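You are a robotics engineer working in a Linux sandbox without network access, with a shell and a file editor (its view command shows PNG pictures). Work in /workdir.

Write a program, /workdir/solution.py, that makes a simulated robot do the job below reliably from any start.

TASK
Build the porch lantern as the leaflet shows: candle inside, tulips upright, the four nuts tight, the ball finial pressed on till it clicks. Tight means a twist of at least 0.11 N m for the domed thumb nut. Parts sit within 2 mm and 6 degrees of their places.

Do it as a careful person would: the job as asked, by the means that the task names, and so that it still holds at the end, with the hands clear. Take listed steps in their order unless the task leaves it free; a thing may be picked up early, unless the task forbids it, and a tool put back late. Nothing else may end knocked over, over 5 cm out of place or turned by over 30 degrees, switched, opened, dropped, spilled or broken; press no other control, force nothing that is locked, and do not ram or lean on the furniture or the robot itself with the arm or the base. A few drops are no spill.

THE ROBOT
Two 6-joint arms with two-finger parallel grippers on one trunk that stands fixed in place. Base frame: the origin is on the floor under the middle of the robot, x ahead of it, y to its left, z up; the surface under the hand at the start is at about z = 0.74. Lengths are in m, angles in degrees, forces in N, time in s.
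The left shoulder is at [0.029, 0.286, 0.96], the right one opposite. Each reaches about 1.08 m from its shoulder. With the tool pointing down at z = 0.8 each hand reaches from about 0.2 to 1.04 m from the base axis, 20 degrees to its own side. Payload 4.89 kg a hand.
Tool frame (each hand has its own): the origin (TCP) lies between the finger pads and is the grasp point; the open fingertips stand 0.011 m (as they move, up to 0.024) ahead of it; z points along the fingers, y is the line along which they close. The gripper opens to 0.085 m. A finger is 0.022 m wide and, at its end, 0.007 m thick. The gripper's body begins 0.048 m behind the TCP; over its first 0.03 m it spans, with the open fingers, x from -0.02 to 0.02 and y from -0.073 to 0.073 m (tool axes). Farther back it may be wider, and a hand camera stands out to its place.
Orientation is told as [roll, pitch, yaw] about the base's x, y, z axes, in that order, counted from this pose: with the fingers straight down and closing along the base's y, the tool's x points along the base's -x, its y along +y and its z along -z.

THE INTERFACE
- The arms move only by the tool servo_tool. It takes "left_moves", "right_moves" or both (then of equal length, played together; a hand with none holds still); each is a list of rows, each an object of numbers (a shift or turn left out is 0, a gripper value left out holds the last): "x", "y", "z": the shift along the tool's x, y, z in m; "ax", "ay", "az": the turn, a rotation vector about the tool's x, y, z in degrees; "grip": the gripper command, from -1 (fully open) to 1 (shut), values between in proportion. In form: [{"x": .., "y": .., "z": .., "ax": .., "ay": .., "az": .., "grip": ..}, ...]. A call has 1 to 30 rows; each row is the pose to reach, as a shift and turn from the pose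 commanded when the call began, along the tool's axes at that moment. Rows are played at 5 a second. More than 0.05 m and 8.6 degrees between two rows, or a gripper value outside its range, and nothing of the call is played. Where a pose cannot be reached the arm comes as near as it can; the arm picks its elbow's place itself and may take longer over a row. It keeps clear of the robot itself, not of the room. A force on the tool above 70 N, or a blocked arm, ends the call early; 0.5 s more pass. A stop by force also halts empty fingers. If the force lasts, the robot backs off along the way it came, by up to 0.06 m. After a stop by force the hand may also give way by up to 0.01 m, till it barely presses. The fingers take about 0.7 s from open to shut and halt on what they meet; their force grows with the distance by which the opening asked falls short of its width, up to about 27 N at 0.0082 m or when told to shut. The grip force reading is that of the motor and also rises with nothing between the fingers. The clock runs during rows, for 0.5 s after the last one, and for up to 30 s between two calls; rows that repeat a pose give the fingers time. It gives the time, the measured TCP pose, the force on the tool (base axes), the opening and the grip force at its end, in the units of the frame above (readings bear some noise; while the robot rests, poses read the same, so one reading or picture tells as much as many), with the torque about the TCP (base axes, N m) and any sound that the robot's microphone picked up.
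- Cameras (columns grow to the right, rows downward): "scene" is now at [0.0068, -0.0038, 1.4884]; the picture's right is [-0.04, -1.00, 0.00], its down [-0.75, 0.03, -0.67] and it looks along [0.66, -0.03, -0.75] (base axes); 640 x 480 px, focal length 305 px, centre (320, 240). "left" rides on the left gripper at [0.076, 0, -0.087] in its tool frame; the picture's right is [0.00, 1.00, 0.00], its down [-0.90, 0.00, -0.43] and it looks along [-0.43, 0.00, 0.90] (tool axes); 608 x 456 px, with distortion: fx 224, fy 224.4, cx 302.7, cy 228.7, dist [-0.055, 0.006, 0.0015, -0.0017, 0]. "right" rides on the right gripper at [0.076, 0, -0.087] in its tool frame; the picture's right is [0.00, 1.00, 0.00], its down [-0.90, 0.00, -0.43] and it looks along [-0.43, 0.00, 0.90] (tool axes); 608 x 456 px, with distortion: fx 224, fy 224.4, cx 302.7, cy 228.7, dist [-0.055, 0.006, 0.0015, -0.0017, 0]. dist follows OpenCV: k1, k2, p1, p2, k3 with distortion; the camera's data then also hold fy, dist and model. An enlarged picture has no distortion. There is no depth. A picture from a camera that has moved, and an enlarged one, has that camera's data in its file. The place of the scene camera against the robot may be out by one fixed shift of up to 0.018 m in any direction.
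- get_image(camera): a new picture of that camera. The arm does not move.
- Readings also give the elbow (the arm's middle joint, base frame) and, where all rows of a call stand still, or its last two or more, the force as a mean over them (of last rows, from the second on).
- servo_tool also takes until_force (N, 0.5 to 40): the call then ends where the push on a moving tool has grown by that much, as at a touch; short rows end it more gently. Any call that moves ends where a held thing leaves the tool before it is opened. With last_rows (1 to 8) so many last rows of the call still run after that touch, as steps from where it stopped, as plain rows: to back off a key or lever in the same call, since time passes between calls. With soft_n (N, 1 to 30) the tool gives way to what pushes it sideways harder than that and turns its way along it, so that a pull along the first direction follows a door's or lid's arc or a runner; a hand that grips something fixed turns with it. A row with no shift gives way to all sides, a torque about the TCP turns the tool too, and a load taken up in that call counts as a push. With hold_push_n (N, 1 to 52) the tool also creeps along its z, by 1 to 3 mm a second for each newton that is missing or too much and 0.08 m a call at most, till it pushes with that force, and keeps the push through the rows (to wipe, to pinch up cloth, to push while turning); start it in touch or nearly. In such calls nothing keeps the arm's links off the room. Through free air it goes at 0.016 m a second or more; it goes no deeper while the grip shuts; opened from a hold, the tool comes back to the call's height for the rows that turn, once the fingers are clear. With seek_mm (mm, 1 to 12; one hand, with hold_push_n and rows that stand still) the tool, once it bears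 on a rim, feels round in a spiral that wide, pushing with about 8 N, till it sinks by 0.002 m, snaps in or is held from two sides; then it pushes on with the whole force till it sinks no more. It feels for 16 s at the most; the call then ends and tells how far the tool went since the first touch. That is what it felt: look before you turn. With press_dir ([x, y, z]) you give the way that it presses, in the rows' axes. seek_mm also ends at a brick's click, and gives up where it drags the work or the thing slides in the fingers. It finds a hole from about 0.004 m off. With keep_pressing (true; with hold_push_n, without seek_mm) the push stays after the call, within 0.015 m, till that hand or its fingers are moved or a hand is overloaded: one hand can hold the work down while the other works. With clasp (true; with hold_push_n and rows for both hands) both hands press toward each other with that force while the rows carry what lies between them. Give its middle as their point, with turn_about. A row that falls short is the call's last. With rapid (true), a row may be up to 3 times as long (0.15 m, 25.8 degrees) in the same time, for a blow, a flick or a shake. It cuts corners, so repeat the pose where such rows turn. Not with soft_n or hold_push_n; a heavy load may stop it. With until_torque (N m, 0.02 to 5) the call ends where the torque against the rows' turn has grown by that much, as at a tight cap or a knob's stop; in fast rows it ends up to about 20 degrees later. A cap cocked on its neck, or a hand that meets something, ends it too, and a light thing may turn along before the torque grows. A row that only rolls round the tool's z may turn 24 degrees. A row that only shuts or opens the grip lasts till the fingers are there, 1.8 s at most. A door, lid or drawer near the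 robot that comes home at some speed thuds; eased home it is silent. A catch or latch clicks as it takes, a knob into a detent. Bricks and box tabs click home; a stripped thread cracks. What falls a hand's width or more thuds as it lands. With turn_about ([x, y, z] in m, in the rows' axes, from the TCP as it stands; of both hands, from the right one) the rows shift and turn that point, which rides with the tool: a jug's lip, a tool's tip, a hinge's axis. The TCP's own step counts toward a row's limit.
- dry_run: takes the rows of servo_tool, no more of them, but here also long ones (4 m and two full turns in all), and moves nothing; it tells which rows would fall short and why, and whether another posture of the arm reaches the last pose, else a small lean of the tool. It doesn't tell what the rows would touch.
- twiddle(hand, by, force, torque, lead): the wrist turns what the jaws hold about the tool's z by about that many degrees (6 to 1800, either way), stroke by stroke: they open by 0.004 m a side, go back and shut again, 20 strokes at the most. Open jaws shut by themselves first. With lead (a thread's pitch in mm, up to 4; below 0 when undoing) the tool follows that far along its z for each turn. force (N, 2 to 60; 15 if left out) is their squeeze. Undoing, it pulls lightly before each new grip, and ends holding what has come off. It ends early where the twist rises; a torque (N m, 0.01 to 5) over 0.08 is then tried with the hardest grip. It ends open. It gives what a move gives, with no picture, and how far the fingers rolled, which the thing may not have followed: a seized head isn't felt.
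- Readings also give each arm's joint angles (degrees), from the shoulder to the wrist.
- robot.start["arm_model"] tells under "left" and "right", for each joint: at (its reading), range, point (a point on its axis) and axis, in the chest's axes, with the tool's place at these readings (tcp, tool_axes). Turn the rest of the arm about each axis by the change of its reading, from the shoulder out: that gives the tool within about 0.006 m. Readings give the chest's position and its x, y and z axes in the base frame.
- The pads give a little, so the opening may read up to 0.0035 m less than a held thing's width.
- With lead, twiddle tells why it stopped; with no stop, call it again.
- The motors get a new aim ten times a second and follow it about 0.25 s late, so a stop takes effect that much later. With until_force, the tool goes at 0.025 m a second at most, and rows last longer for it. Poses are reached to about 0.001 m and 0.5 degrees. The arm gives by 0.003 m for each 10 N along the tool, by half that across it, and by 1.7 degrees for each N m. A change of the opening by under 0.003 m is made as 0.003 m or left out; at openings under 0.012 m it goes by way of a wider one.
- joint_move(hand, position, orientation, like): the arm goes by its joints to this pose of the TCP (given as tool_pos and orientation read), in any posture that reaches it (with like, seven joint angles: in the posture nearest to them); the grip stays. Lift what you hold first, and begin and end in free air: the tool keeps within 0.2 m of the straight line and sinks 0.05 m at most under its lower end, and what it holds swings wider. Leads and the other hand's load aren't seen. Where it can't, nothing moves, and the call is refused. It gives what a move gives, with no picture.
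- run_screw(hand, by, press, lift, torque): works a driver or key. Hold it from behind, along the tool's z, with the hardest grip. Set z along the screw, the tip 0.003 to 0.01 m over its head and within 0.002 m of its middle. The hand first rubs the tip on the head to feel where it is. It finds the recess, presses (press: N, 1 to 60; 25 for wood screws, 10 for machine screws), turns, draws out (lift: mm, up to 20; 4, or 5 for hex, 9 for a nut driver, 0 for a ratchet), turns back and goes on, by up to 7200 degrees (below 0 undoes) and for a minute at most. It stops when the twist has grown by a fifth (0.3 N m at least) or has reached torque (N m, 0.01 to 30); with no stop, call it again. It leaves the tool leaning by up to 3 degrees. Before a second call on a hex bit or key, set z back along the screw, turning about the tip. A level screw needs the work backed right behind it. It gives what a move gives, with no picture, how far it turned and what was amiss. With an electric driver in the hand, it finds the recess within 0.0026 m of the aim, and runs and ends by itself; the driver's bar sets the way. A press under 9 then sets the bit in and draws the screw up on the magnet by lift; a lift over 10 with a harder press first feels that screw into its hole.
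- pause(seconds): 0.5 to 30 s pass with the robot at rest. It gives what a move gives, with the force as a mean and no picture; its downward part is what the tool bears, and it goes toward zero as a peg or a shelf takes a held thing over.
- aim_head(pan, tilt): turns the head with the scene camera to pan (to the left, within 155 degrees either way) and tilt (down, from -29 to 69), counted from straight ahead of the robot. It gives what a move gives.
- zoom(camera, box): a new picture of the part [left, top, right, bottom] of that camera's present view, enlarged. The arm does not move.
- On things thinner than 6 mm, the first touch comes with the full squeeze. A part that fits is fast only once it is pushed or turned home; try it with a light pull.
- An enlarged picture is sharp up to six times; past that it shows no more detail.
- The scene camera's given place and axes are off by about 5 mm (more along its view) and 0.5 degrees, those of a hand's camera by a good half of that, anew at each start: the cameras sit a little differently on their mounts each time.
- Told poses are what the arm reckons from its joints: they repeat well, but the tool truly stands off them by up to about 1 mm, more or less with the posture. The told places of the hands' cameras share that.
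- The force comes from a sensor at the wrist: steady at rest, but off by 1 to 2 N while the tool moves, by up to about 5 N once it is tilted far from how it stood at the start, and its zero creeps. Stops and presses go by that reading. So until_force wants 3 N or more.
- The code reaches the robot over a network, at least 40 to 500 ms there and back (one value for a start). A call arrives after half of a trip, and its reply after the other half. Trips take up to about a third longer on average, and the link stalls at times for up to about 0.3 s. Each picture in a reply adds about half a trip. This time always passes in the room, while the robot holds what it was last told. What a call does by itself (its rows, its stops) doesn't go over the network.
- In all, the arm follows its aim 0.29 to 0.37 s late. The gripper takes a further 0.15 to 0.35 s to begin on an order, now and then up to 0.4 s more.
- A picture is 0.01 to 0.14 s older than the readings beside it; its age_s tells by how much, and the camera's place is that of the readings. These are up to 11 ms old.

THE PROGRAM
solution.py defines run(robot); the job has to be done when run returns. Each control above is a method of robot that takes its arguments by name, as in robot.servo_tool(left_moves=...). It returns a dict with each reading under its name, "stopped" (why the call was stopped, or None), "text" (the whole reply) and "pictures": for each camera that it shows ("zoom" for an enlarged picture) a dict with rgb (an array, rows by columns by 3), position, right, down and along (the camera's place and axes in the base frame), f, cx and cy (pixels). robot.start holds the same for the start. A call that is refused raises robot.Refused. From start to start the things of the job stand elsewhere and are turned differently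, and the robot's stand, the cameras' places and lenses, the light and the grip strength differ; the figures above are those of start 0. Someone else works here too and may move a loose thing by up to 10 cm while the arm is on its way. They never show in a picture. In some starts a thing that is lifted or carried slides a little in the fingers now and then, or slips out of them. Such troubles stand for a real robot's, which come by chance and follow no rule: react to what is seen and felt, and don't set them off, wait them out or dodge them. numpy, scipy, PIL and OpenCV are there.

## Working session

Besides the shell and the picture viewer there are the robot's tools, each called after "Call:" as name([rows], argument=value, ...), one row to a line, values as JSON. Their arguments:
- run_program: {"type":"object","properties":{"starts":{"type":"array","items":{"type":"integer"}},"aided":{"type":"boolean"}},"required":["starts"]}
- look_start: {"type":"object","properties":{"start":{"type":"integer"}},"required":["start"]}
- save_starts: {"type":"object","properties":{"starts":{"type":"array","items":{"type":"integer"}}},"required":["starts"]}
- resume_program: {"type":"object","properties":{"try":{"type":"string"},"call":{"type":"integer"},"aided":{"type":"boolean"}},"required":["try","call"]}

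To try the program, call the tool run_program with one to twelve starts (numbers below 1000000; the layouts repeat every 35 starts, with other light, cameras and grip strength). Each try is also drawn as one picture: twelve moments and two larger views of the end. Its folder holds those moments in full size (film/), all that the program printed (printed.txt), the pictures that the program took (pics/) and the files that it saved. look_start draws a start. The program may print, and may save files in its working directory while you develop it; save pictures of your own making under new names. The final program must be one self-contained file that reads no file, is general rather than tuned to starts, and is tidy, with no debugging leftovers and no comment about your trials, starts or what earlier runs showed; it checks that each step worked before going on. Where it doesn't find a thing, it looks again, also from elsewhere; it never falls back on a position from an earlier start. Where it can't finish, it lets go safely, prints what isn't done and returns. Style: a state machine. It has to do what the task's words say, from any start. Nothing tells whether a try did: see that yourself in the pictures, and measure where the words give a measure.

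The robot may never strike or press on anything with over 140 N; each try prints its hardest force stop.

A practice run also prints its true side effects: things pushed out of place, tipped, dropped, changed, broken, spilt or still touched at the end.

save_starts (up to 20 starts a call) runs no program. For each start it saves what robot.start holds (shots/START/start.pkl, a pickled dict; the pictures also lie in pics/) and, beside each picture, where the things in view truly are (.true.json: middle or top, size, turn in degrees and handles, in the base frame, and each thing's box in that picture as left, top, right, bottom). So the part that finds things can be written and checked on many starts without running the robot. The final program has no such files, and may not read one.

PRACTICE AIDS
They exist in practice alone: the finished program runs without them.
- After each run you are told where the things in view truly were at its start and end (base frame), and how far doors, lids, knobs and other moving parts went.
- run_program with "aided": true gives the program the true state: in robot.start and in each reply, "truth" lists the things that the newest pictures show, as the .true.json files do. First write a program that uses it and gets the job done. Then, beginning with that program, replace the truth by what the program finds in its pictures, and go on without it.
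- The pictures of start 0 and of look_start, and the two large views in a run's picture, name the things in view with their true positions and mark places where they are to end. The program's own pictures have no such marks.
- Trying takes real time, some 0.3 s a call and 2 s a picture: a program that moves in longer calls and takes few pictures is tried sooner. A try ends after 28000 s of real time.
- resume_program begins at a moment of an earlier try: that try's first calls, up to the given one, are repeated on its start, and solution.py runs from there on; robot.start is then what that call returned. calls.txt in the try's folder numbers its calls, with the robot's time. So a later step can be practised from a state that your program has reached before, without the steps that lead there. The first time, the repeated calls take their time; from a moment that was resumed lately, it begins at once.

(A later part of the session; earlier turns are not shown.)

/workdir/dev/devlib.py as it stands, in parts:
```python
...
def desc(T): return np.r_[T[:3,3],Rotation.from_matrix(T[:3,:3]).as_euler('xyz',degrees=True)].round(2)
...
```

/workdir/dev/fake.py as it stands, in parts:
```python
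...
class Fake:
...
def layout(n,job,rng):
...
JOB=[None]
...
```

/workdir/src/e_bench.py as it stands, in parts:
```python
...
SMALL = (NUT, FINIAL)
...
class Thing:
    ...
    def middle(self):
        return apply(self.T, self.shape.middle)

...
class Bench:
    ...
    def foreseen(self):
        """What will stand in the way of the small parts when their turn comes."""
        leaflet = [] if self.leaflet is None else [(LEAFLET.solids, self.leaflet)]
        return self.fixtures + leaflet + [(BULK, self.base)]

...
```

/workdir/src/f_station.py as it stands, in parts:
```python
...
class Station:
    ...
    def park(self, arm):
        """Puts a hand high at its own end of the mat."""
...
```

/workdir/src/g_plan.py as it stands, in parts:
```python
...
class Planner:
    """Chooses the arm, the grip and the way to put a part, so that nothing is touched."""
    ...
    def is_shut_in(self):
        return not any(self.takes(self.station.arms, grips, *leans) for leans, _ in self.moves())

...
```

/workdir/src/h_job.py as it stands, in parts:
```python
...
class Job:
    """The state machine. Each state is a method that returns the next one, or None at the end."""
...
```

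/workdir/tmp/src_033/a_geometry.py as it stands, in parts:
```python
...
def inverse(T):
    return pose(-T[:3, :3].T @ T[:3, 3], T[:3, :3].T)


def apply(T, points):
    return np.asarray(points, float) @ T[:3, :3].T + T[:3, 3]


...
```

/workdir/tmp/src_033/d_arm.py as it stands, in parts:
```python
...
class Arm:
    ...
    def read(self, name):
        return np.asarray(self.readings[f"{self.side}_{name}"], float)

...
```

```bash
cd /workdir; cat src/e_bench.py
```

```text
# ---------------------------------------------------------------- what stands where

TABLE_GUESS = 741.0
KIT = {FRAME: 1, PANEL: 4, POST: 4, ROOF: 1, CANDLE: 1, HOLDER: 1, FINIAL: 1, NUT: 4}
SMALL = (NUT, FINIAL)
STANDS = {POST: POST_PEG, PANEL: PANEL_RACK, FRAME: FRAME_RESTS}
LYING = {FINIAL: 83.5, ROOF: 131.0}     # the tilt of a part that lies on its side, where that isn't 90
SURE, PLAUSIBLE = 0.6, 0.42     # merits of a fit

# Seen from the mat: the table, the walls on the left and behind, the cabinet on the left wall, and two heaps of cloth.
TABLE_FRONT = -200.0
ROOM = [box((TABLE_FRONT - 30, 600), (-900, 720), (-60, -MAT_THICKNESS)), box((-1200, 600), (715, 900), (-60, 1200)),
        box((570, 700), (-1200, 900), (-60, 1200)), box((-860, -435), (562, 720), (240, 560)),
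        box((70, 300), (450, 650), (-60, 35)), box((120, 390), (-680, -460), (-60, 55))]
UNSEEN = box((-220, 220), (-450, 450), (0, ROD_TOP + 10))
BULK = [box((-82, 82), (-82, 82), (0, ROD_TOP + 25))]       # the finished lantern, with room to spare


@dataclass(eq=False)
class Thing:
    shape: Shape
    T: np.ndarray

    @property
    def middle(self):
        return apply(self.T, self.shape.middle)

    @property
    def tilt(self):
        return angle_between(self.T[:3, 2], Z)

    @property
    def head_down(self):
        return self.shape in SMALL and self.tilt > 100

    @property
    def square_tilt(self):
        """The nearest tilt in which it could rest with nothing to lean on."""
        if self.shape is FINIAL and self.head_down:
            return self.tilt
        return min((0.0, LYING.get(self.shape, 90.0), 180.0), key=lambda tilt: abs(tilt - self.tilt))

    @property
    def heading(self):
        """Which way it is tilted."""
        return math.degrees(math.atan2(self.T[1, 2], self.T[0, 2]))

    @property
    def bottom(self):
        return float(apply(self.T, self.shape.corners)[:, 2].min())

    @property
    def top(self):
        return float(apply(self.T, self.shape.corners)[:, 2].max())


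def resting(shape, tilt, heading, spin=0.0, lift=0.0):
    """The part tipped by `tilt` toward `heading`, with its middle over the origin and its bottom at `lift`."""
    axes = turn(Z, heading) @ turn(Y, tilt) @ turn(Z, spin)
    T = pose(-axes @ shape.middle, axes)
    return shifted(T, (lift - Thing(shape, T).bottom) * Z)


def stances(shape, fallen):
    """The ways in which a part may rest: as laid out or, after a fall, also lying or leaning on something."""
    lying = LYING.get(shape, 90.0)
    if shape in SMALL:
        out = [resting(shape, lying, h) for h in range(0, 360, 20)] + [resting(shape, 0, 0)]
        return out + [resting(shape, tilt, h) for tilt in (120, 150) for h in range(0, 360, 30) if shape is FINIAL]
    period, step = min(shape.spin, 180 if shape is PANEL else 90), 15 if shape is POST else 5
    lifts = (0, 12) if shape is FRAME else (0,)
    out = [resting(shape, 0, h, lift=lift) for h in range(0, max(period, 1), step) for lift in lifts]
    if fallen and shape in (POST, PANEL):
        out += [resting(shape, tilt, h, 90 * (shape is PANEL)) for tilt in (90, 80, 70, 58, 45, 30, 15)
                for h in range(0, 180 if tilt == 90 else 360, 6)]
    elif fallen and shape is FRAME:
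        out += [resting(shape, tilt, h, spin) for tilt in (9, 20) for h in range(0, 360, 45)
                for spin in range(0, 90, 6)]
    elif fallen:
        out += [resting(shape, lying, h) for h in range(0, 360, 15)]
        out += [resting(shape, 22, h, spin) for h in range(0, 360, 45) for spin in range(0, max(shape.spin, 1), 15)]
    return out


def grid(xs, ys, step):
    return np.mgrid[xs[0]:xs[1] + 1:step, ys[0]:ys[1] + 1:step, 0:1].reshape(3, -1).T.astype(float)


def end_over_end(shape, T):
    """The pose turned upside down about the part's middle; a post looks the same after it."""
    R = turn(unit(X + Y), 180)
    return T @ pose(shape.middle - R @ shape.middle, R)


def look_alikes(shape, T):
    """Other poses that a rough search can't tell from this one."""
    if shape is POST:
        return [T @ level(0, 0, 0, a) for a in (90, 180, 270)]
    return [end_over_end(shape, T)] if shape in (NUT, HOLDER) and Thing(shape, T).tilt > 40 else []


def tumbled(shape, T, eye):
    """Poses on the same line of sight that a part may have if it has rolled or leans on something."""
    if shape in SMALL:
        ways = [(0, 0), (180, 0)] + [(tilt, h) for tilt in (30, 150) for h in range(0, 360, 60)]
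        ways += [(tilt, h) for tilt in (60, 90, 120) for h in range(0, 360, 36)]
        turned = [turn(Z, h) @ turn(Y, tilt) for tilt, h in ways]
    else:
        turned = [turn(axis, 20) @ T[:3, :3] for axis in circle(1, 0, count=8) if shape not in STANDS]
    centre = shape.balls[0][1] * Z if shape.balls else shape.middle
    sight, bottom = apply(T, centre) - eye, Thing(shape, T).bottom
    poses = [pose(apply(T, centre) - axes @ centre, axes) for axes in turned]
    return [shifted(P, (bottom - Thing(shape, P).bottom) * sight / sight[2]) for P in poses]


def best_of(fits):
    return max(fits, key=lambda f: f.merit, default=Fit(None))


def step_for(shape):
    """How finely a search has to comb the bench for a part."""
    return 3 if shape in SMALL or shape in (POST, PANEL) else 5


def unspun(shape, T):
    """A round part's pose with its y axis level."""
    if shape.spin or abs(T[2, 2]) > 0.9999:
        return T
    across = unit(np.cross(Z, T[:3, 2]))
    return pose(T[:3, 3], np.column_stack([np.cross(across, T[:3, 2]), across, T[:3, 2]]))


class Bench:
    def __init__(self):
        self.mat = None
        self.leaflet = None
        self.fixtures = []
        self.base = None
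        self.fitted = []        # Things with their poses in the base's frame
        self.loose = []
        self.lost = []          # Things that are no longer where they were last seen
        self.surveyed = False

    def on_mat(self, points, margin=0.0):
        return (np.abs(apply(inverse(self.mat), points)[..., :2]) < np.array(MAT_HALF) - margin).all(axis=-1)

    def floor(self, points, margin=0.0):
        return self.mat[2, 3] - MAT_THICKNESS * ~self.on_mat(points, margin)

    def on_floor(self, points):
        return np.c_[points[:, :2], self.floor(points)]

    def everywhere(self, step, beyond=80):
        x, y = np.array(MAT_HALF) + beyond
        return self.on_floor(apply(self.mat, grid((-x, x), (-y, y), step)))

    def around(self, point, radius, step):
        return self.on_floor(point + grid((-radius, radius), (-radius, radius), step))

    def on_table(self, points):
        return apply(inverse(self.mat), points)[..., 0] > TABLE_FRONT

    def on_ledges(self, places):
        """Those of the places that lie under the base's plate or the loose frame, raised to their tops."""
        ledges = [(self.base, PLATE)] + [(t.T, FRAME_THICKNESS) for t in self.loose if t.shape is FRAME]
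        under = lambda T: np.abs(apply(inverse(T), places)[:, :2]).max(axis=1) < 67
        return np.concatenate([places[under(T)] * (1, 1, 0) + (T[2, 3] + height) * Z for T, height in ledges])

    def lantern(self):
        """The base with all that is on it, as one shape."""
        shape = Shape("base", "wood", 90)
        shape.add(BASE, np.eye(4))
        shape.filling = BASE.filling
        for thing in self.fitted:
            shape.add(thing.shape, thing.T)
        return shape

    def lantern_parts(self):
        if self.base is None:
            return []
        return [(BASE.solids, self.base)] + [(t.shape.solids, self.base @ t.T) for t in self.fitted]

    def surroundings(self, without=None):
        """Everything off the lantern, but for the bench's top."""
        leaflet = [] if self.leaflet is None else [(LEAFLET.solids, self.leaflet)]
        return self.fixtures + leaflet + [(t.shape.solids, t.T) for t in self.loose if t is not without]

    def things(self, without=None):
        return self.surroundings(without) + self.lantern_parts()

    def room(self):
        """The mat, the table, the walls and the robot's plinth; before the survey also wherever the kit may be."""
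        return [(MAT.solids + ROOM + ([] if self.surveyed else [UNSEEN]), self.mat), (PLINTH, np.eye(4))]

    def screens(self, without=None):
        return [(solids, T, 0.5) for solids, T in self.things(without)]

    def skyline(self):
        """The height that nothing of the kit reaches over."""
        return max([self.base[2, 3] + ROD_TOP] + [Thing(t.shape, self.base @ t.T).top for t in self.fitted])

    def near_lantern(self):
        """The small parts that lie round the lantern."""
        return [thing for thing in self.loose if thing.shape in SMALL and norm(thing.middle - self.base[:3, 3]) < 220]

    def foreseen(self):
        """What will stand in the way of the small parts when their turn comes."""
        leaflet = [] if self.leaflet is None else [(LEAFLET.solids, self.leaflet)]
        return self.fixtures + leaflet + [(BULK, self.base)]

    def room_at(self, spots, thing, edges=True):
        """How far spots are from all other things and, if asked, from the mat's and the table's edges."""
        spots, room = self.on_floor(spots), np.full(len(spots), 200.0)
        for solids, T in self.things(thing):
            for solid, height in itertools.product(solids, (5, 40)):
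                room = np.minimum(room, solid.distance(apply(inverse(T), spots + height * Z)))
        local = apply(inverse(self.mat), spots)[:, :2]
        brink = np.minimum(np.abs((np.abs(local) - MAT_HALF).max(axis=1)), local[:, 0] - TABLE_FRONT)
        return np.minimum(room, brink) if edges else room

    def free_spots(self, thing, tilt):
        """Spots on the mat with room round them for a part with the given tilt, the handiest first."""
        radius = np.linalg.norm(apply(resting(thing.shape, tilt, 0), thing.shape.corners)[:, :2], axis=1).max()
        spots = self.everywhere(15, -30 - radius / 2)
        room = self.room_at(spots, thing, False) - radius
        worth = np.where(room > 4, np.minimum(room, 55) - 0.03 * np.linalg.norm(spots - thing.middle, axis=1), -np.inf)
        out = []
        while len(out) < 16 and worth.max() > -np.inf:
            out.append(spots[np.argmax(worth)])
            worth[np.linalg.norm(spots - out[-1], axis=1) < 50] = -np.inf
        return out

    def missing(self, shape):
        return KIT[shape] - sum(t.shape is shape for t in self.loose + self.fitted)

    def is_free(self, shape, T, without=None):
        middle = apply(T, shape.middle)
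        twins = [t for t in self.loose if t.shape is shape and t is not without]
        if any(norm(t.middle - middle) < shape.radius / 3 for t in twins):
            return False
        others = [(solids, P) for solids, P in self.things(without) if solids not in STANDS.values()]
        return Bodies([(shape.solids, T)]).clearance(Bodies(others), 0, -3.5) > -3.5

    def may_lean(self, thing, known):
        return self.room_at(thing.middle[None], known)[0] < thing.shape.radius

    def doubt(self, thing, known):
        """What speaks against a pose that was fitted without regard to the bench."""
        corners = apply(thing.T, thing.shape.corners)
        sunk = np.max(self.floor(corners, 3) - corners[:, 2])
        askew = 0 if self.may_lean(thing, known) else abs(thing.tilt - thing.square_tilt)
        return np.interp(sunk, (2.5, 4.5), (0.1, 0.3)) + np.interp(askew, (3, 30), (0, 0.3))

    def is_resting(self, shape, T, fallen):
        thing = Thing(shape, T)
        height, most = thing.bottom - self.floor(thing.middle), 16 if shape is FRAME else 11
        if fallen and Bodies([(shape.solids, T)]).clearance(Bodies(self.things()), 4) < 4:
            most = 28
        return self.on_table(thing.middle) and -4 - MAT_THICKNESS * (thing.tilt > 5) < height < most

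    def rests(self, shape, T):
        """The poses near T in which a part rests squarely or leans off the mat's edge, each with its slack in tilt."""
        thing = Thing(shape, T)
        tilt = thing.square_tilt
        axes = swing(T[:3, 2], turn(Z, thing.heading) @ turn(Y, tilt) @ Z) @ T[:3, :3]
        if shape.spin and 0 < tilt < 180:
            axes = axes @ turn(Z, wrap(signed_angle(axes[:, 1], np.cross(Z, axes[:, 2]), axes[:, 2]), 90))

        def landed(axes, floor):
            P = pose(thing.middle - axes @ shape.middle, axes)
            return shifted(P, (floor - Thing(shape, P).bottom) * Z)

        top, corners = self.mat[2, 3], apply(landed(axes, 0), shape.corners)
        feet, out = corners[corners[:, 2] < 1.5], []
        slack = 12.0 if shape is FINIAL and thing.head_down else 0.1
        if self.on_mat(thing.middle, -4):
            out.append((landed(axes, top + 12 * (shape is FRAME and thing.bottom > top + 6)), slack))
        if not self.on_mat(feet, 3).any():
            out.append((landed(axes, top - MAT_THICKNESS), slack))
        local = apply(inverse(self.mat), thing.middle)
        side = int(np.argmax(np.abs(local[:2]) - MAT_HALF))
        outward = np.sign(local[side]) * self.mat[:3, side]
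        beyond = (feet - self.mat[:3, 3]) @ outward - MAT_HALF[side]
        if beyond.min() < 10 and beyond.max() > max(MAT_THICKNESS, -0.4 * beyond.min()):
            lean = min(math.degrees(math.asin(MAT_THICKNESS / beyond.max())), 30.0)
            P = landed(turn(cross(Z, outward), lean) @ axes, top - MAT_THICKNESS)
            crown = (T - P)[:3, 2] * shape.middle[2] * (1, 1, 0)
            out += [(shifted(P, side * crown), 4.0) for side in ((0, 1, -1) if norm(crown) > 2 else (0,))]
        return out

    def refine(self, views, shape, T, known=None):
        """The best fit near a rough pose; resting on the bench is likelier than leaning on something else."""
        others = self.screens(known)

        def rested(P, slack, reach):
            foot = shape.corners[np.argmin(apply(P, shape.corners)[:, 2])] if slack > 1 else None
            return fit(views, shape, P, (6, 6, 0.15, slack, slack, 10), reach, others, foot)

        def attempt(guess, reach):
            slack = (6, 6, 4, 3, 3, 6) if shape.radius > 55 else (6, 6, 5, 9, 9, 12)
            free = fit(views, shape, guess, slack, reach, others)
            free.score -= self.doubt(Thing(shape, free.T), known)
            fits = [rested(*rest, reach) for P in (guess, free.T) for rest in self.rests(shape, P)]
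            if self.is_free(shape, free.T, known):
                fits = [f for f in fits if self.is_free(shape, f.T, known)]
            return best_of([free] + fits)

        best = attempt(T, 3.0)
        if best.merit > 0.25:
            rival = best_of(attempt(P, 1.0 if shape is POST else 3.0) for P in look_alikes(shape, best.T))
            best = rival if rival.merit > best.merit + (0.08 if known and shape is not POST else 0) else best
        best.T = unspun(shape, best.T)
        return best

    def examine(self, views, thing):
        """The best fit of a known part in close views, whichever way it may be tilted."""
        shape, others = thing.shape, self.screens(thing)
        best = self.refine(views, shape, thing.T, thing)
        if shape is FINIAL or self.may_lean(Thing(shape, best.T), thing):
            poses = tumbled(shape, best.T, views[-1].eye)
            rough = max((fit(views, shape, P, (6, 6, 4, 20, 20, 20), 4.0, others) for P in poses),
                        key=lambda f: f.evidence, default=Fit(None))
            if rough.evidence > best.evidence + 0.08:
                rival = self.refine(views, shape, rough.T, thing)
                best = rival if rival.evidence > best.evidence + 0.06 else best
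        return best

    def sightings(self, views, shape, places, step, wanted, fallen):
        """Fits of a shape that could be real parts and aren't known yet, the best first."""
        screens, places = self.screens(), places[self.on_table(places)]
        if fallen:
            places = np.concatenate([places, self.on_ledges(places)])
        for solids, T in self.things():
            for solid in solids if solids not in STANDS.values() else ():
                places = places[solid.distance(apply(inverse(T), places + (24 if fallen else 8) * Z)) > -1]
        rough = scan(views, shape, stances(shape, fallen), places, step, 3 * wanted + 4 + 5 * fallen, screens)
        fits = [fit(views, shape, T, (6, 6, 3, 1, 1, 8), step + 1.0, screens) for T in rough]
        fits = [f for f in sorted(fits, key=lambda f: -f.merit) if f.merit > 0.2 and self.is_free(shape, f.T)]
        good = []
        for first in fits:
            near = [f for f in good if norm(apply(f.T, shape.middle) - apply(first.T, shape.middle)) < 9]
            if len(good) < 2 * wanted + 2 and len(near) < 2 and all(gap(f.T, first.T)[1] > 20 for f in near):
                good.append(self.refine(views, shape, first.T))
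        good = [f for f in good if f.merit > PLAUSIBLE and (f.count > 50 or shape in SMALL)]
        return sorted((f for f in good if self.is_resting(shape, f.T, fallen)), key=lambda f: -f.evidence)

    def search(self, views, shape, places, fallen=False, least=PLAUSIBLE):
        """Adds the missing parts of a shape that the views show with at least some merit."""
        wanted = self.missing(shape)
        for best in self.sightings(views, shape, places, step_for(shape), wanted, fallen) if wanted and views else ():
            if self.missing(shape) and best.merit > least and self.is_free(shape, best.T) \
                    and not self.is_other_kind(views, shape, best):
                self.add(shape, best.T)
                note("found a", shape.name, self.loose[-1].middle.round(1), "tilt", self.loose[-1].tilt, "merit", best.merit)
                keep(views if fallen else [], [(shape, best.T)], self.screens(self.loose[-1]))

    def add(self, shape, T):
        thing = Thing(shape, T)
        self.loose.append(thing)
        if not self.surveyed and shape in STANDS:
            along_mat = pose(T[:3, 3], self.mat[:3, :3])
            self.fixtures.append((STANDS[shape], along_mat if shape is FRAME else T))
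        return thing

    def lose(self, thing):
        if thing in self.loose:
            self.loose.remove(thing)
        self.lost.append(thing)

    def verify(self, views):
        """Finds the lantern anew, and gives up the places of loose parts that the views don't bear out."""
        for thing in list(self.loose):
            best = fit(views, thing.shape, thing.T, (3, 3, 0.5, 1, 1, 5), 4.0, self.screens(thing))
            note("verify", thing.shape.name, thing.middle, best.score, best.colour, best.count)
            if best.count >= 25 and best.merit < PLAUSIBLE:
                log(f"the {thing.shape.name} is gone from its place")
                self.lose(thing)
            elif best.count >= 25 and gap(best.T, thing.T)[0] > 2:
                thing.T = best.T
        if any(view.inside(view.project(apply(self.base, (0, 0, PLATE)))[0], 60) for view in views):
            best = self.fit_lantern(views, 6.0)
            found = best.T if best.score > 0.5 else self.search_base(views, self.around(self.base[:3, 3], 130, 6), 6)
            if found is not None:
                self.place_base(found)

    def fit_lantern(self, views, reach, cover=()):
        screens = [(solids, T, 0.5) for solids, T in self.surroundings()] + list(cover)
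        lantern = self.lantern()
        best = fit(views, lantern, self.base, (reach, reach, 0.1, 0.02, 0.02, reach), reach, screens)
        note("lantern", desc(inverse(self.base) @ best.T), best.score, best.colour, best.count)
        keep(views, [(lantern, best.T)], screens)
        return best

    def place_base(self, T, point=np.zeros(3)):
        """Takes over a fit of the lantern, made level without shifting the given point of it sideways."""
        base = level(0, 0, self.mat[2, 3], yaw_of(self.base) + wrap(yaw_of(T) - yaw_of(self.base), 90))
        point = apply(base, point)
        self.base = shifted(base, (T[:3, 3] + swing(Z, T[:3, 2]) @ (point - base[:3, 3]) - point) * (1, 1, 0))

    def is_other_kind(self, views, shape, best):
        """Nuts and the finial are alike from afar."""
        other = {NUT: FINIAL, FINIAL: NUT}.get(shape)
        if other is None or not self.missing(other):
            return False
        rivals = self.sightings(views, other, self.around(apply(best.T, shape.middle), 10, 2), 2, 1, False)
        return best_of(rivals).merit > best.merit + 0.03

    def search_base(self, views, places, step):
        shape = self.lantern()
        rough = scan(views, shape, stances(shape, False), places, step, 6)
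        best = best_of(fit(views, shape, T, (8, 8, 6, 0.1, 0.1, 5), step + 2.0) for T in rough)
        return best.T if best.merit > PLAUSIBLE else None

    def find_leaflet(self, views):
        turned = [level(70, 0, 0, yaw_of(self.mat) + yaw) for yaw in range(-24, 25, 4)]
        places = apply(self.mat, grid((80, 320), (-250, 250), 12) - MAT_THICKNESS * Z)
        best = best_of(fit(views, LEAFLET, T, (30, 30, 8, 0.5, 0.5, 8), 20)
                       for T in scan(views, LEAFLET, turned, places, 12, 8))
        note("leaflet", desc(inverse(self.mat) @ best.T) if best.score else None, best.score, best.colour)
        keep(views, [(LEAFLET, best.T)])
        self.leaflet = best.T if best.score > 0.25 else self.leaflet

    def refine_mat(self, views):
        """Corrects the head camera's rough idea of the mat, and of the leaflet with it."""
        turned = [level(0, 0, 0, yaw_of(self.mat) + yaw) for yaw in range(-4, 5, 2)]
        rough = scan(views, MAT, turned, self.mat[:3, 3] + grid((-70, 70), (-70, 70), 7), 7, 3)
        best = best_of(fit(views, MAT, T, (20, 20, 0.1, 0.01, 0.01, 3), 10) for T in rough + [self.mat])
        if best.merit < 0.25:
            raise Trouble("the mat's edges are not in sight")
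        if self.leaflet is not None:
            self.leaflet = best.T @ inverse(self.mat) @ self.leaflet
        self.mat = best.T

    def refine_leaflet(self, views):
        """Sets the leaflet down on the table where the hands' cameras see its foot."""
        turned = [level(0, 0, 0, yaw_of(self.leaflet) + yaw) for yaw in range(-6, 7, 2)]
        places = grid((-50, 50), (-50, 50), 5) + (*self.leaflet[:2, 3], self.mat[2, 3] - MAT_THICKNESS)
        best = best_of(fit(views, LEAFLET, T, (10, 10, 0.1, 0.01, 0.01, 3), 8)
                       for T in scan(views, LEAFLET, turned, places, 5, 6))
        note("leaflet", desc(inverse(self.leaflet) @ best.T) if best.score else None, best.merit, best.count)
        if best.merit > 0.5 and best.count > 40:
            self.leaflet = best.T
```

```bash
cd /workdir/dev; (OMP_NUM_THREADS=1 python3 fake.py v 25 > /tmp/f25.txt 2>&1 &) ; OMP_NUM_THREADS=1 python3 fake.py v 2 > /tmp/f2.txt 2>&1; sleep 10; grep -n -m3 -B25 "no way" /tmp/f25.txt | cut -c1-200 | head -60; echo ------; grep -n -m1 -B25 "no way" /tmp/f2.txt | cut -c1-200; tail -1 /tmp/f2.txt; tail -1 /tmp/f25.txt
```

```text
276- [2776] set_down nut left
277-  . down -12.0 [0. 0. 0.]
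278- [2833] leave nut left
279- [2842] choose nut left
280- [2842] locate nut left
281- [2864] approach nut left
282-  . plan fit [  0.     0.    27.44 180.     0.    15.  ] [ 369.45  333.71  776.44 -180.      0.   -165.  ] 13.657656347512974
283- [2886] grasp nut left
284-  . free [ 0.  0.  0.  0.  0. -0.]
285-  . grasp 0.1 16.2 16.2 [0. 0. 0.] [ 0.  0.  0.  0.  0. -0.]
286- [2910] lift nut left
287- [2914] carry nut left
288- [2933] align nut left
289-  . align 0.0 7.063151000172201e-15 38.80000000000001
290- [2938] insert nut left
291-  . lower True 6.0 [0. 0. 0.] [0. 0. 0.]
292- [2955] run_down nut left
293- [2955] release nut left
294- [2964] check nut left
295- [2964] tighten nut left
296-# the nut stands 0.14 N m
297- [2995] release nut left
298- [3001] check nut left
299-# fitted a nut
300- [3001] choose nut left
301:# choose: no way to take a nut
302-  . 
303- [3001] recover nut 
304- [3001] choose nut 
305- [3001] hunt nut 
306- [3056] choose nut 
307- [3056] hunt nut 
308- [3205] choose nut 
309- [3205] hunt nut 
310- [3411] choose nut 
311- [3411] hunt nut 
312- [3627] choose nut 
313- [3627] hunt nut 
314- [3801] choose nut 
315- [3801] hunt nut 
316- [3801] finish nut 
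317- [3816] report nut 
318-# not done: nut, roof, finial
319:25 | 0 | base | [476.  94. -80.] | rows | 3816 | grasps | 18 | 31s | # choose: no way to take a nut | # not done: nut, roof, finial
------
2 | 0 | base | [388. -53. -19.] | rows | 4129 | grasps | 20 | 31s | # not done: nut, roof, finial
25 | 0 | base | [476.  94. -80.] | rows | 3816 | grasps | 18 | 31s | # choose: no way to take a nut | # not done: nut, roof, finial
```

```bash
cd /workdir; cat src/f_station.py; cat dev/off.py
```

```text
# ---------------------------------------------------------------- looking round

def around(thing, margin):
    """Points that frame a part with a margin."""
    corners = apply(thing.T, thing.shape.corners)
    return corners + margin * unit(corners - thing.middle)


class Station:
    """Both arms at the bench: they keep out of each other's way and keep track of what is there."""

    def __init__(self, robot):
        self.readings = dict(robot.start)
        self.arms = [Arm(robot, self.readings, side) for side in ("left", "right")]
        self.bench = Bench()
        self.first_picture = robot.start["pictures"]["scene"]

    def other(self, arm):
        return self.arms[1 - self.arms.index(arm)]

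    def obstacles(self, arm, without=None):
        return Bodies(self.bench.things(without) + self.bench.room() + self.other(arm).parts(self.other(arm).T))

    def travel(self, arm, goal):
        if not arm.travel(goal, self.obstacles(arm)):
            raise Trouble(f"no clear way for the {arm.side} arm")

    def try_travel(self, arm, goal):
        """Goes to a pose if there is room at it and a clear way to it."""
        obstacles = self.obstacles(arm)
        return not arm.shuns(goal) and arm.fits([goal], obstacles, 14.0) and arm.travel(goal, obstacles)

    def unbar(self):
        for arm in self.arms:
            arm.barred.clear()

    def park(self, arm):
        """Puts a hand high at its own end of the mat."""
        if arm.home is None:
            room, (_, middle, top) = Bodies(self.bench.room()), self.bench.mat[:3, 3]
            places = itertools.product((450, 400, 350, 300), (480, 560, 640), (330, 380))
            poses = (pose((x, middle + arm.sign * aside, top + height), upright(0)) for aside, x, height in places)
            arm.home = next((T for T in poses if arm.fits([T], room, 40.0)), arm.T)
        if gap(arm.T, arm.home)[0] > 10:
            self.travel(arm, arm.home)

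    def employ(self, arm):
        self.park(self.other(arm))
        return arm

    def nearer_first(self, point):
        return sorted(self.arms, key=lambda arm: -arm.sign * point[1])

    def find_mat(self):
        """Roughly finds the mat with the head's camera, and then the leaflet."""
        picture, bench, head = self.first_picture, self.bench, self.arms[0]
        for pan, tilt in ((0, 50), (-15, 45), (15, 45), (0, 35), (0, 62), (0, 48)):
            view = View(picture)
            rough = scan([view], MAT, [level(0, 0, 0, yaw) for yaw in range(-15, 16, 3)],
                         grid((250, 900), (-300, 300), 12) + (TABLE_GUESS + MAT_THICKNESS) * Z, 12, 3)
            best = best_of(fit([view], MAT, T, (30, 30, 0.1, 0.01, 0.01, 5), 20) for T in rough)
            if best.merit > 0.25:
                bench.mat = best.T
                return self.find_leaflet(view, lens_of(picture))
            head.call("aim_head", pan=pan, tilt=tilt)
            picture = head.call("get_image", camera="scene")["pictures"]["scene"]
        raise Trouble("the mat is not in sight")

    def find_leaflet(self, view, lens):
        """Looks for it behind the mat: in the head's view, and again more closely with the arms out of the way."""
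        bench, cast = self.bench, view.balance(self.bench.everywhere(10, -30))
        bench.find_leaflet([view])
        for arm in self.arms:
            self.park(arm)
        area = apply(bench.mat, [(x, y, z) for x, z in ((140, 0), (400, 290)) for y in (-380, 380)])
        bench.find_leaflet([View(zoom_on(self.arms[0], "scene", lens, view.T, area), cast=cast)])

    def overhead(self, arm, spot, half=(205, 150), height=290.0, yaws=(0, 40, -40, 90, -90)):
        """A picture of a patch of the bench from above; None if the hand can't get there."""
        for lean, yaw in itertools.product((0, 15, 30, -20), yaws):
            axes = arm.leaning(spot, upright(yaw_of(self.bench.mat) + yaw), lean)
            if self.try_travel(arm, pose(spot - axes @ (0.15 * height, 0, height), axes)):
                return arm.look(spot + rectangle(*half, 0) @ self.bench.mat[:3, :3].T)
        return None

    def find_base(self, arm):
        bench = self.bench
        for offset in ((0, 0), (-40, 90), (-40, -90), (-40, 220), (-40, -220)):
            view = self.overhead(arm, apply(bench.mat, (*offset, 0)), (230, 200), 330.0)
            if view:
                arm.cast = view.balance(bench.everywhere(10, -30))
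                note("cast", arm.side, 100 * arm.cast)
                places = bench.around(apply(bench.mat, (*offset, 0)), 200, 6)
                found = bench.search_base([view], places, 6)
                if found is not None:
                    bench.base = found
                    return view
        raise Trouble("the base is not in sight")

    def calibrate_camera(self, arm):
        """Measures how the camera sits on the hand, by looking at the base from all round."""
        bench = self.bench
        views = [self.find_base(self.employ(arm))]
        plate = apply(bench.base, (0, 0, 50))
        for yaw, tilt in ((0, 0), (-70, 25), (-140, 0), (-70, -20), (0, 25), (70, -20), (140, 0), (70, 25)):
            for share, lean, distance in itertools.product((1, 0), (0, 15, 30), (205, 250)):
                axes = arm.leaning(plate, upright(arm.sign * yaw) @ turn(Y, tilt * share), lean)
                if self.try_travel(arm, pose(plate - distance * axes[:, 2], axes)):
                    views.append(arm.look(apply(bench.base, BASE.corners * (1.25, 1.25, 1.05))))
                    break
        correction, base = calibrate(views, BASE, bench.base, arm.correction)
        if correction is None:
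            raise Trouble(f"the {arm.side} camera could not be calibrated")
        arm.correction, arm.calibrated = correction, True
        note("calibrated", arm.side, desc(correction), desc(base))
        bench.base = level(*base[:3, 3], yaw_of(base))
        bench.mat[2, 3] = bench.base[2, 3]

    def survey(self):
        """Finds the whole kit."""
        bench, views = self.bench, []
        for arm in self.arms:
            if not arm.calibrated:
                self.calibrate_camera(arm)
            for x, y in ((35, 95), (-25, 280)):
                views.append(self.overhead(self.employ(arm), apply(bench.mat, (x, arm.sign * y, 0)), (235, 150)))
        views = [view for view in views if view]
        bench.refine_mat(views)
        if bench.leaflet is not None:
            bench.refine_leaflet(views)
        for shape in KIT:
            places = bench.everywhere(step_for(shape), -15 if shape in (FRAME, PANEL, POST) else 80)
            bench.search(views, shape, places)
        bench.surveyed = True

    def peer(self, arm, thing, unlike):
        """A close picture of a part, as free of cover as can be and from another side than `unlike`; or none."""
        points, screens, options = apply(thing.T, thing.shape.filling), self.bench.screens(thing), []
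        for yaw, lean in itertools.product(range(-150, 151, 30), (0, 20, -20)):
            axes = arm.leaning(thing.middle, upright(yaw_of(self.bench.mat) + yaw), lean)
            distance = (self.bench.skyline() + 45 - thing.middle[2]) / -axes[2, 2]
            goal = pose(thing.middle - axes @ (-5, 0, distance), axes)
            eye = apply(goal @ arm.mount, np.zeros(3))
            worth = -6 * hidden_from(eye, points, screens).mean() + min(abs(wrap(yaw - unlike)), 80) / 80
            options.append((worth - abs(lean) / 30 - abs(wrap(yaw - unlike)) / 400 - abs(yaw) / 400, goal))
        for _, goal in sorted(options, key=lambda option: -option[0]):
            if self.try_travel(arm, goal):
                return [arm.look(around(thing, 25))]
        return []

    def overviews(self, spot, half, yaws):
        """Pictures of a patch of the bench with the hand turned different ways, by whichever arm gets there."""
        for arm in self.nearer_first(spot):
            spread = [np.array(self.bench.mat[:3, :3] @ turn(Z, yaw) @ X) * 40 for yaw in yaws]
            views = [self.overhead(self.employ(arm), spot + aside, (half, half), yaws=(yaw, yaw + 40, yaw - 40))
                     for yaw, aside in zip(yaws, spread)]
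            if any(views):
                return [view for view in views if view]
        return []

    def measure(self, views, thing):
        """Finds a loose part's exact pose, and returns the views that count: only the last if it has moved since."""
        best = self.bench.examine(views[-1:], thing)
        if len(views) > 1 and best.merit > PLAUSIBLE:
            both = self.bench.examine(views, thing)
            best, views = (both, views) if both.merit > best.merit - 0.15 else (best, views[-1:])
        note("measure", thing.shape.name, desc(best.T), best.score, best.colour, best.count)
        keep(views[-1:], [(thing.shape, best.T)], self.bench.screens(thing))
        if best.merit < PLAUSIBLE:
            self.bench.lose(thing)
            raise Trouble(f"the {thing.shape.name} is not where it was")
        thing.T = best.T
        return views

    def measure_held(self, arm, view=None):
        """Finds how the part sits between the fingers: about as it was taken, unless it has slid down in them."""
        shape, screens = arm.held.shape, self.bench.screens()
        view = view or arm.look(around(Thing(shape, arm.T @ arm.held.T), 14))
        expected, pivot, axes = view.tool @ arm.taken, inverse(arm.taken)[:3, 3], view.tool[:3, :3]
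        tight, wide = (0.5, 0.6, 0.4, 0.4, min(0.8, 35 / shape.radius), 0.6), (1.2, 0.6, 3, 0.6, 4, 0.6)
        firm = fit([view], shape, expected, tight, 2.0, screens, pivot, axes)
        slid = best_of(fit([view], shape, shifted(expected, -drop * Z), wide, 3.0, screens, pivot, axes)
                       for drop in range(-2, min(36, round(2 * shape.radius)), 4))
        best = slid if slid.merit > firm.merit + (0.06 if slid.T[2, 3] < firm.T[2, 3] else 0.2) else firm
        note("held", "SLID" if best is slid else "", desc(inverse(view.tool) @ best.T @ inverse(arm.taken)), best.score, best.colour, best.count, firm.merit, slid.merit)
        keep([view], [(shape, best.T)], screens)
        if best.merit < 0.3:
            raise Trouble(f"the {shape.name} is not in the hand as it was")
        arm.held.T = inverse(view.tool) @ best.T
        if best is slid and gap(best.T, expected)[0] > 2.5:
            arm.taken = arm.held.T

    def measure_both(self, arm, mouth):
        """Finds the held part and the lantern from the same standpoint; `mouth` is where they are to meet."""
        bench, held = self.bench, Thing(arm.held.shape, arm.T @ arm.held.T)
        views = [arm.look(np.r_[around(held, 12), apply(bench.base, mouth) + circle(20, 0)]),
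                 arm.look(around(Thing(bench.lantern(), bench.base), 10))]
        self.measure_held(arm, views[0])
        best = bench.fit_lantern(views, 4.0, [(held.shape.solids, arm.T @ arm.held.T, 1.0)])
        if best.score < 0.45:
            raise Trouble("the lantern is not where it was")
        bench.place_base(best.T, mouth)

    def find_lantern(self, arm, slot):
        """Brings the lantern's place up to date, after a part was put in a slot."""
        bench = self.bench
        view = arm.look(around(Thing(bench.lantern(), bench.base), 25))
        best = bench.fit_lantern([view], 5.0, [(slot.shape.solids, bench.base @ slot.T, 2.0)])
        if best.score < 0.45:
            best = Fit(bench.search_base([view], bench.around(bench.base[:3, 3], 60, 4), 4))
        if best.T is None:
            raise Trouble("the lantern is not where it was")
        bench.place_base(best.T, slot.T[:3, 3])
        return view

    def measure_fitted(self, arm, slot):
        """Fits a part that was let go at its place."""
        bench, shape, view = self.bench, slot.shape, self.find_lantern(arm, slot)
        others, seat = [(solids, T, 0.0) for solids, T in bench.lantern_parts()], bench.base @ slot.T
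        seated = fit([view], shape, seat, (1, 1, 1, 1, 1, 2), 3.0, others)
        raised = best_of(fit([view], shape, shifted(seat, lift * Z), (2, 2, 3, 3, 3, 3), 3.0, others)
                         for lift in (4, 8, 12, 16))
        best = raised if raised.merit > seated.merit + 0.1 else seated
        note("fitted", shape.name, desc(inverse(seat) @ best.T), best.score, best.colour, best.count, seated.merit, raised.merit)
        keep([view], [(shape, best.T)], others)
        return best
import sys,glob,pickle,os
sys.path.insert(0,'/workdir')
from mont import mont
for _f in sorted(glob.glob('/workdir/src/*.py'))+['/workdir/dev/devlib.py']: exec(compile(open(_f).read(),_f,'exec'))
def draw(view,items,scale=1,others=()):
    im=cv2.resize(view.rgb[:,:,::-1],None,fx=scale,fy=scale,interpolation=cv2.INTER_CUBIC).copy()
    for sh,T in items:
        l,px,n=outline(view,sh,T,others)
        for p in px:
            q=(p+.5)*scale-.5; cv2.circle(im,(int(round(q[0]*16)),int(round(q[1]*16))),14,(255,0,255),-1,cv2.LINE_AA,4)
    return im
import json
def picture(run,call):
    d=f'/workdir/runs/{run}'
    calls=[int(l.split()[0]) for l in open(d+'/calls.txt') if 'zoom' in l]
    fs=sorted(glob.glob(d+'/pics/*_zoom.json'),key=lambda f:int(os.path.basename(f).split('_')[0])); f=fs[calls.index(call)-len(calls)]
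    p=json.load(open(f)); p['rgb']=cv2.imread(f[:-4]+'png')[:,:,::-1]; return p
def ck(run,n): return load(glob.glob(f'/workdir/runs/{run}/ck{n:04d}_*')[0])[0]
def shot(run,call,arm,opening=None):
    v=View(picture(run,call),arm.correction,arm.offset); v.tool=v.told@inverse(arm.mount)
    v.blockers=[(fingers(round(arm.opening if opening is None else opening))+HAND[:1],v.tool,1.5)]; return v
def crop(view,items,point,half=40,scale=4,others=()):
    im=draw(view,items,scale,others); p=((view.project(point)[0]+.5)*scale).astype(int); h=half*scale
    return np.pad(im,((h,h),(h,h),(0,0)))[max(p[1],0):max(p[1],0)+2*h,max(p[0],0):max(p[0],0)+2*h]
```

```bash
cd /workdir/dev; grep -n "^#" /tmp/f2.txt | tail -8; tail -42 /tmp/f2.txt | head -30| cut -c1-160; cat > y1.py <<'E'
exec(open("/workdir/dev/fake.py").read().split("if __name__")[0])
import warnings; warnings.simplefilter('ignore')
for n in (25,2):
    r=Fake(n); job=JOB[0]=Job(r); rng=np.random.default_rng(0); layout(n,job,rng)
    b=job.bench; b.surveyed=True
    for a in job.station.arms: job.station.park(a)
    print(n,'base',desc(b.base).round(), 'mat',desc(b.mat).round())
    for t in b.loose:
        if t.shape in SMALL:
            print(t.shape.name,t.middle.round(),'rel base',apply(inverse(b.base),t.middle).round(),'rel mat',apply(inverse(b.mat),t.middle).round(),round(t.heading),'shut',Planner(job.station,t,b.foreseen()).is_shut_in(),'now',Planner(job.station,t).is_shut_in())
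E
OMP_NUM_THREADS=1 python3 y1.py
```

```text
192:# fitted a frame
221:# the nut stands 0.14 N m
224:# fitted a nut
264:# the nut stands 0.14 N m
267:# fitted a nut
305:# the nut stands 0.14 N m
308:# fitted a nut
330:# not done: nut, roof, finial
 [3037] approach nut right
  . plan fit [  0.     0.    27.44 180.     0.    90.  ] [ 324.47  225.73  776.44 -180.      0.   -120.  ] 6.905849897193889
 [3061] grasp nut right
  . free [0. 0. 0. 0. 0. 0.]
  . grasp 0.0 16.2 16.2 [0. 0. 0.] [0. 0. 0. 0. 0. 0.]
 [3085] lift nut right
 [3089] carry nut right
 [3105] align nut right
  . align 0.0 1.772868143421428e-15 38.80000000000001
 [3110] insert nut right
  . lower True 6.0 [0. 0. 0.] [0. 0. 0.]
 [3127] run_down nut right
 [3127] release nut right
 [3136] check nut right
 [3136] tighten nut right
# the nut stands 0.14 N m
 [3165] release nut right
 [3171] check nut right
# fitted a nut
 [3171] choose nut right
 [3171] locate nut left
 [3212] approach nut left
  . plan stage [-27.74 -15.39  34.46 -90.    40.52 -90.  ] [588.31 199.46 776.84 180.     0.   112.48] -299.25105969408014
 [3240] grasp nut left
  . free [ 0.  0.  0.  0.  0. -0.]
 [3258] push nut left
 [3288] choose nut left
 [3288] hunt nut left
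 [3329] choose nut left
 [3329] hunt nut left
25 base [476.  94. 749.   0.   0. -80.] mat [445. 110. 749.   0.   0.  -0.]
nut [276.  84. 749.] rel base [ -25. -199.    0.] rel mat [-169.  -26.    0.] -157 shut False now False
nut [568. 254. 757.] rel base [-142.  118.    8.] rel mat [123. 144.   8.] 80 shut False now True
nut [273. 369. 749.] rel base [-306. -152.    0.] rel mat [-172.  259.    0.] -96 shut True now True
finial [ 287. -258.  751.] rel base [ 314. -248.    2.] rel mat [-158. -367.    2.] -67 shut True now True
nut [ 283. -176.  749.] rel base [ 232. -237.    0.] rel mat [-162. -286.    0.] -119 shut True now True
2 base [388. -53. 749.   0.   0. -19.] mat [445. -43. 749.   0.   0.  -0.]
nut [296. 272. 757.] rel base [-193.  277.    8.] rel mat [-149.  315.    8.] 131 shut False now False
nut [389.  71. 757.] rel base [-39. 118.   8.] rel mat [-56. 114.   8.] 76 shut False now True
nut [613. 214. 749.] rel base [126. 326.   0.] rel mat [168. 257.   0.] -117 shut True now True
finial [ 287. -411.  751.] rel base [  21. -371.    2.] rel mat [-158. -367.    2.] -67 shut True now True
nut [276. 228. 749.] rel base [-198.  229.    0.] rel mat [-169.  272.    0.] 12 shut True now True
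```

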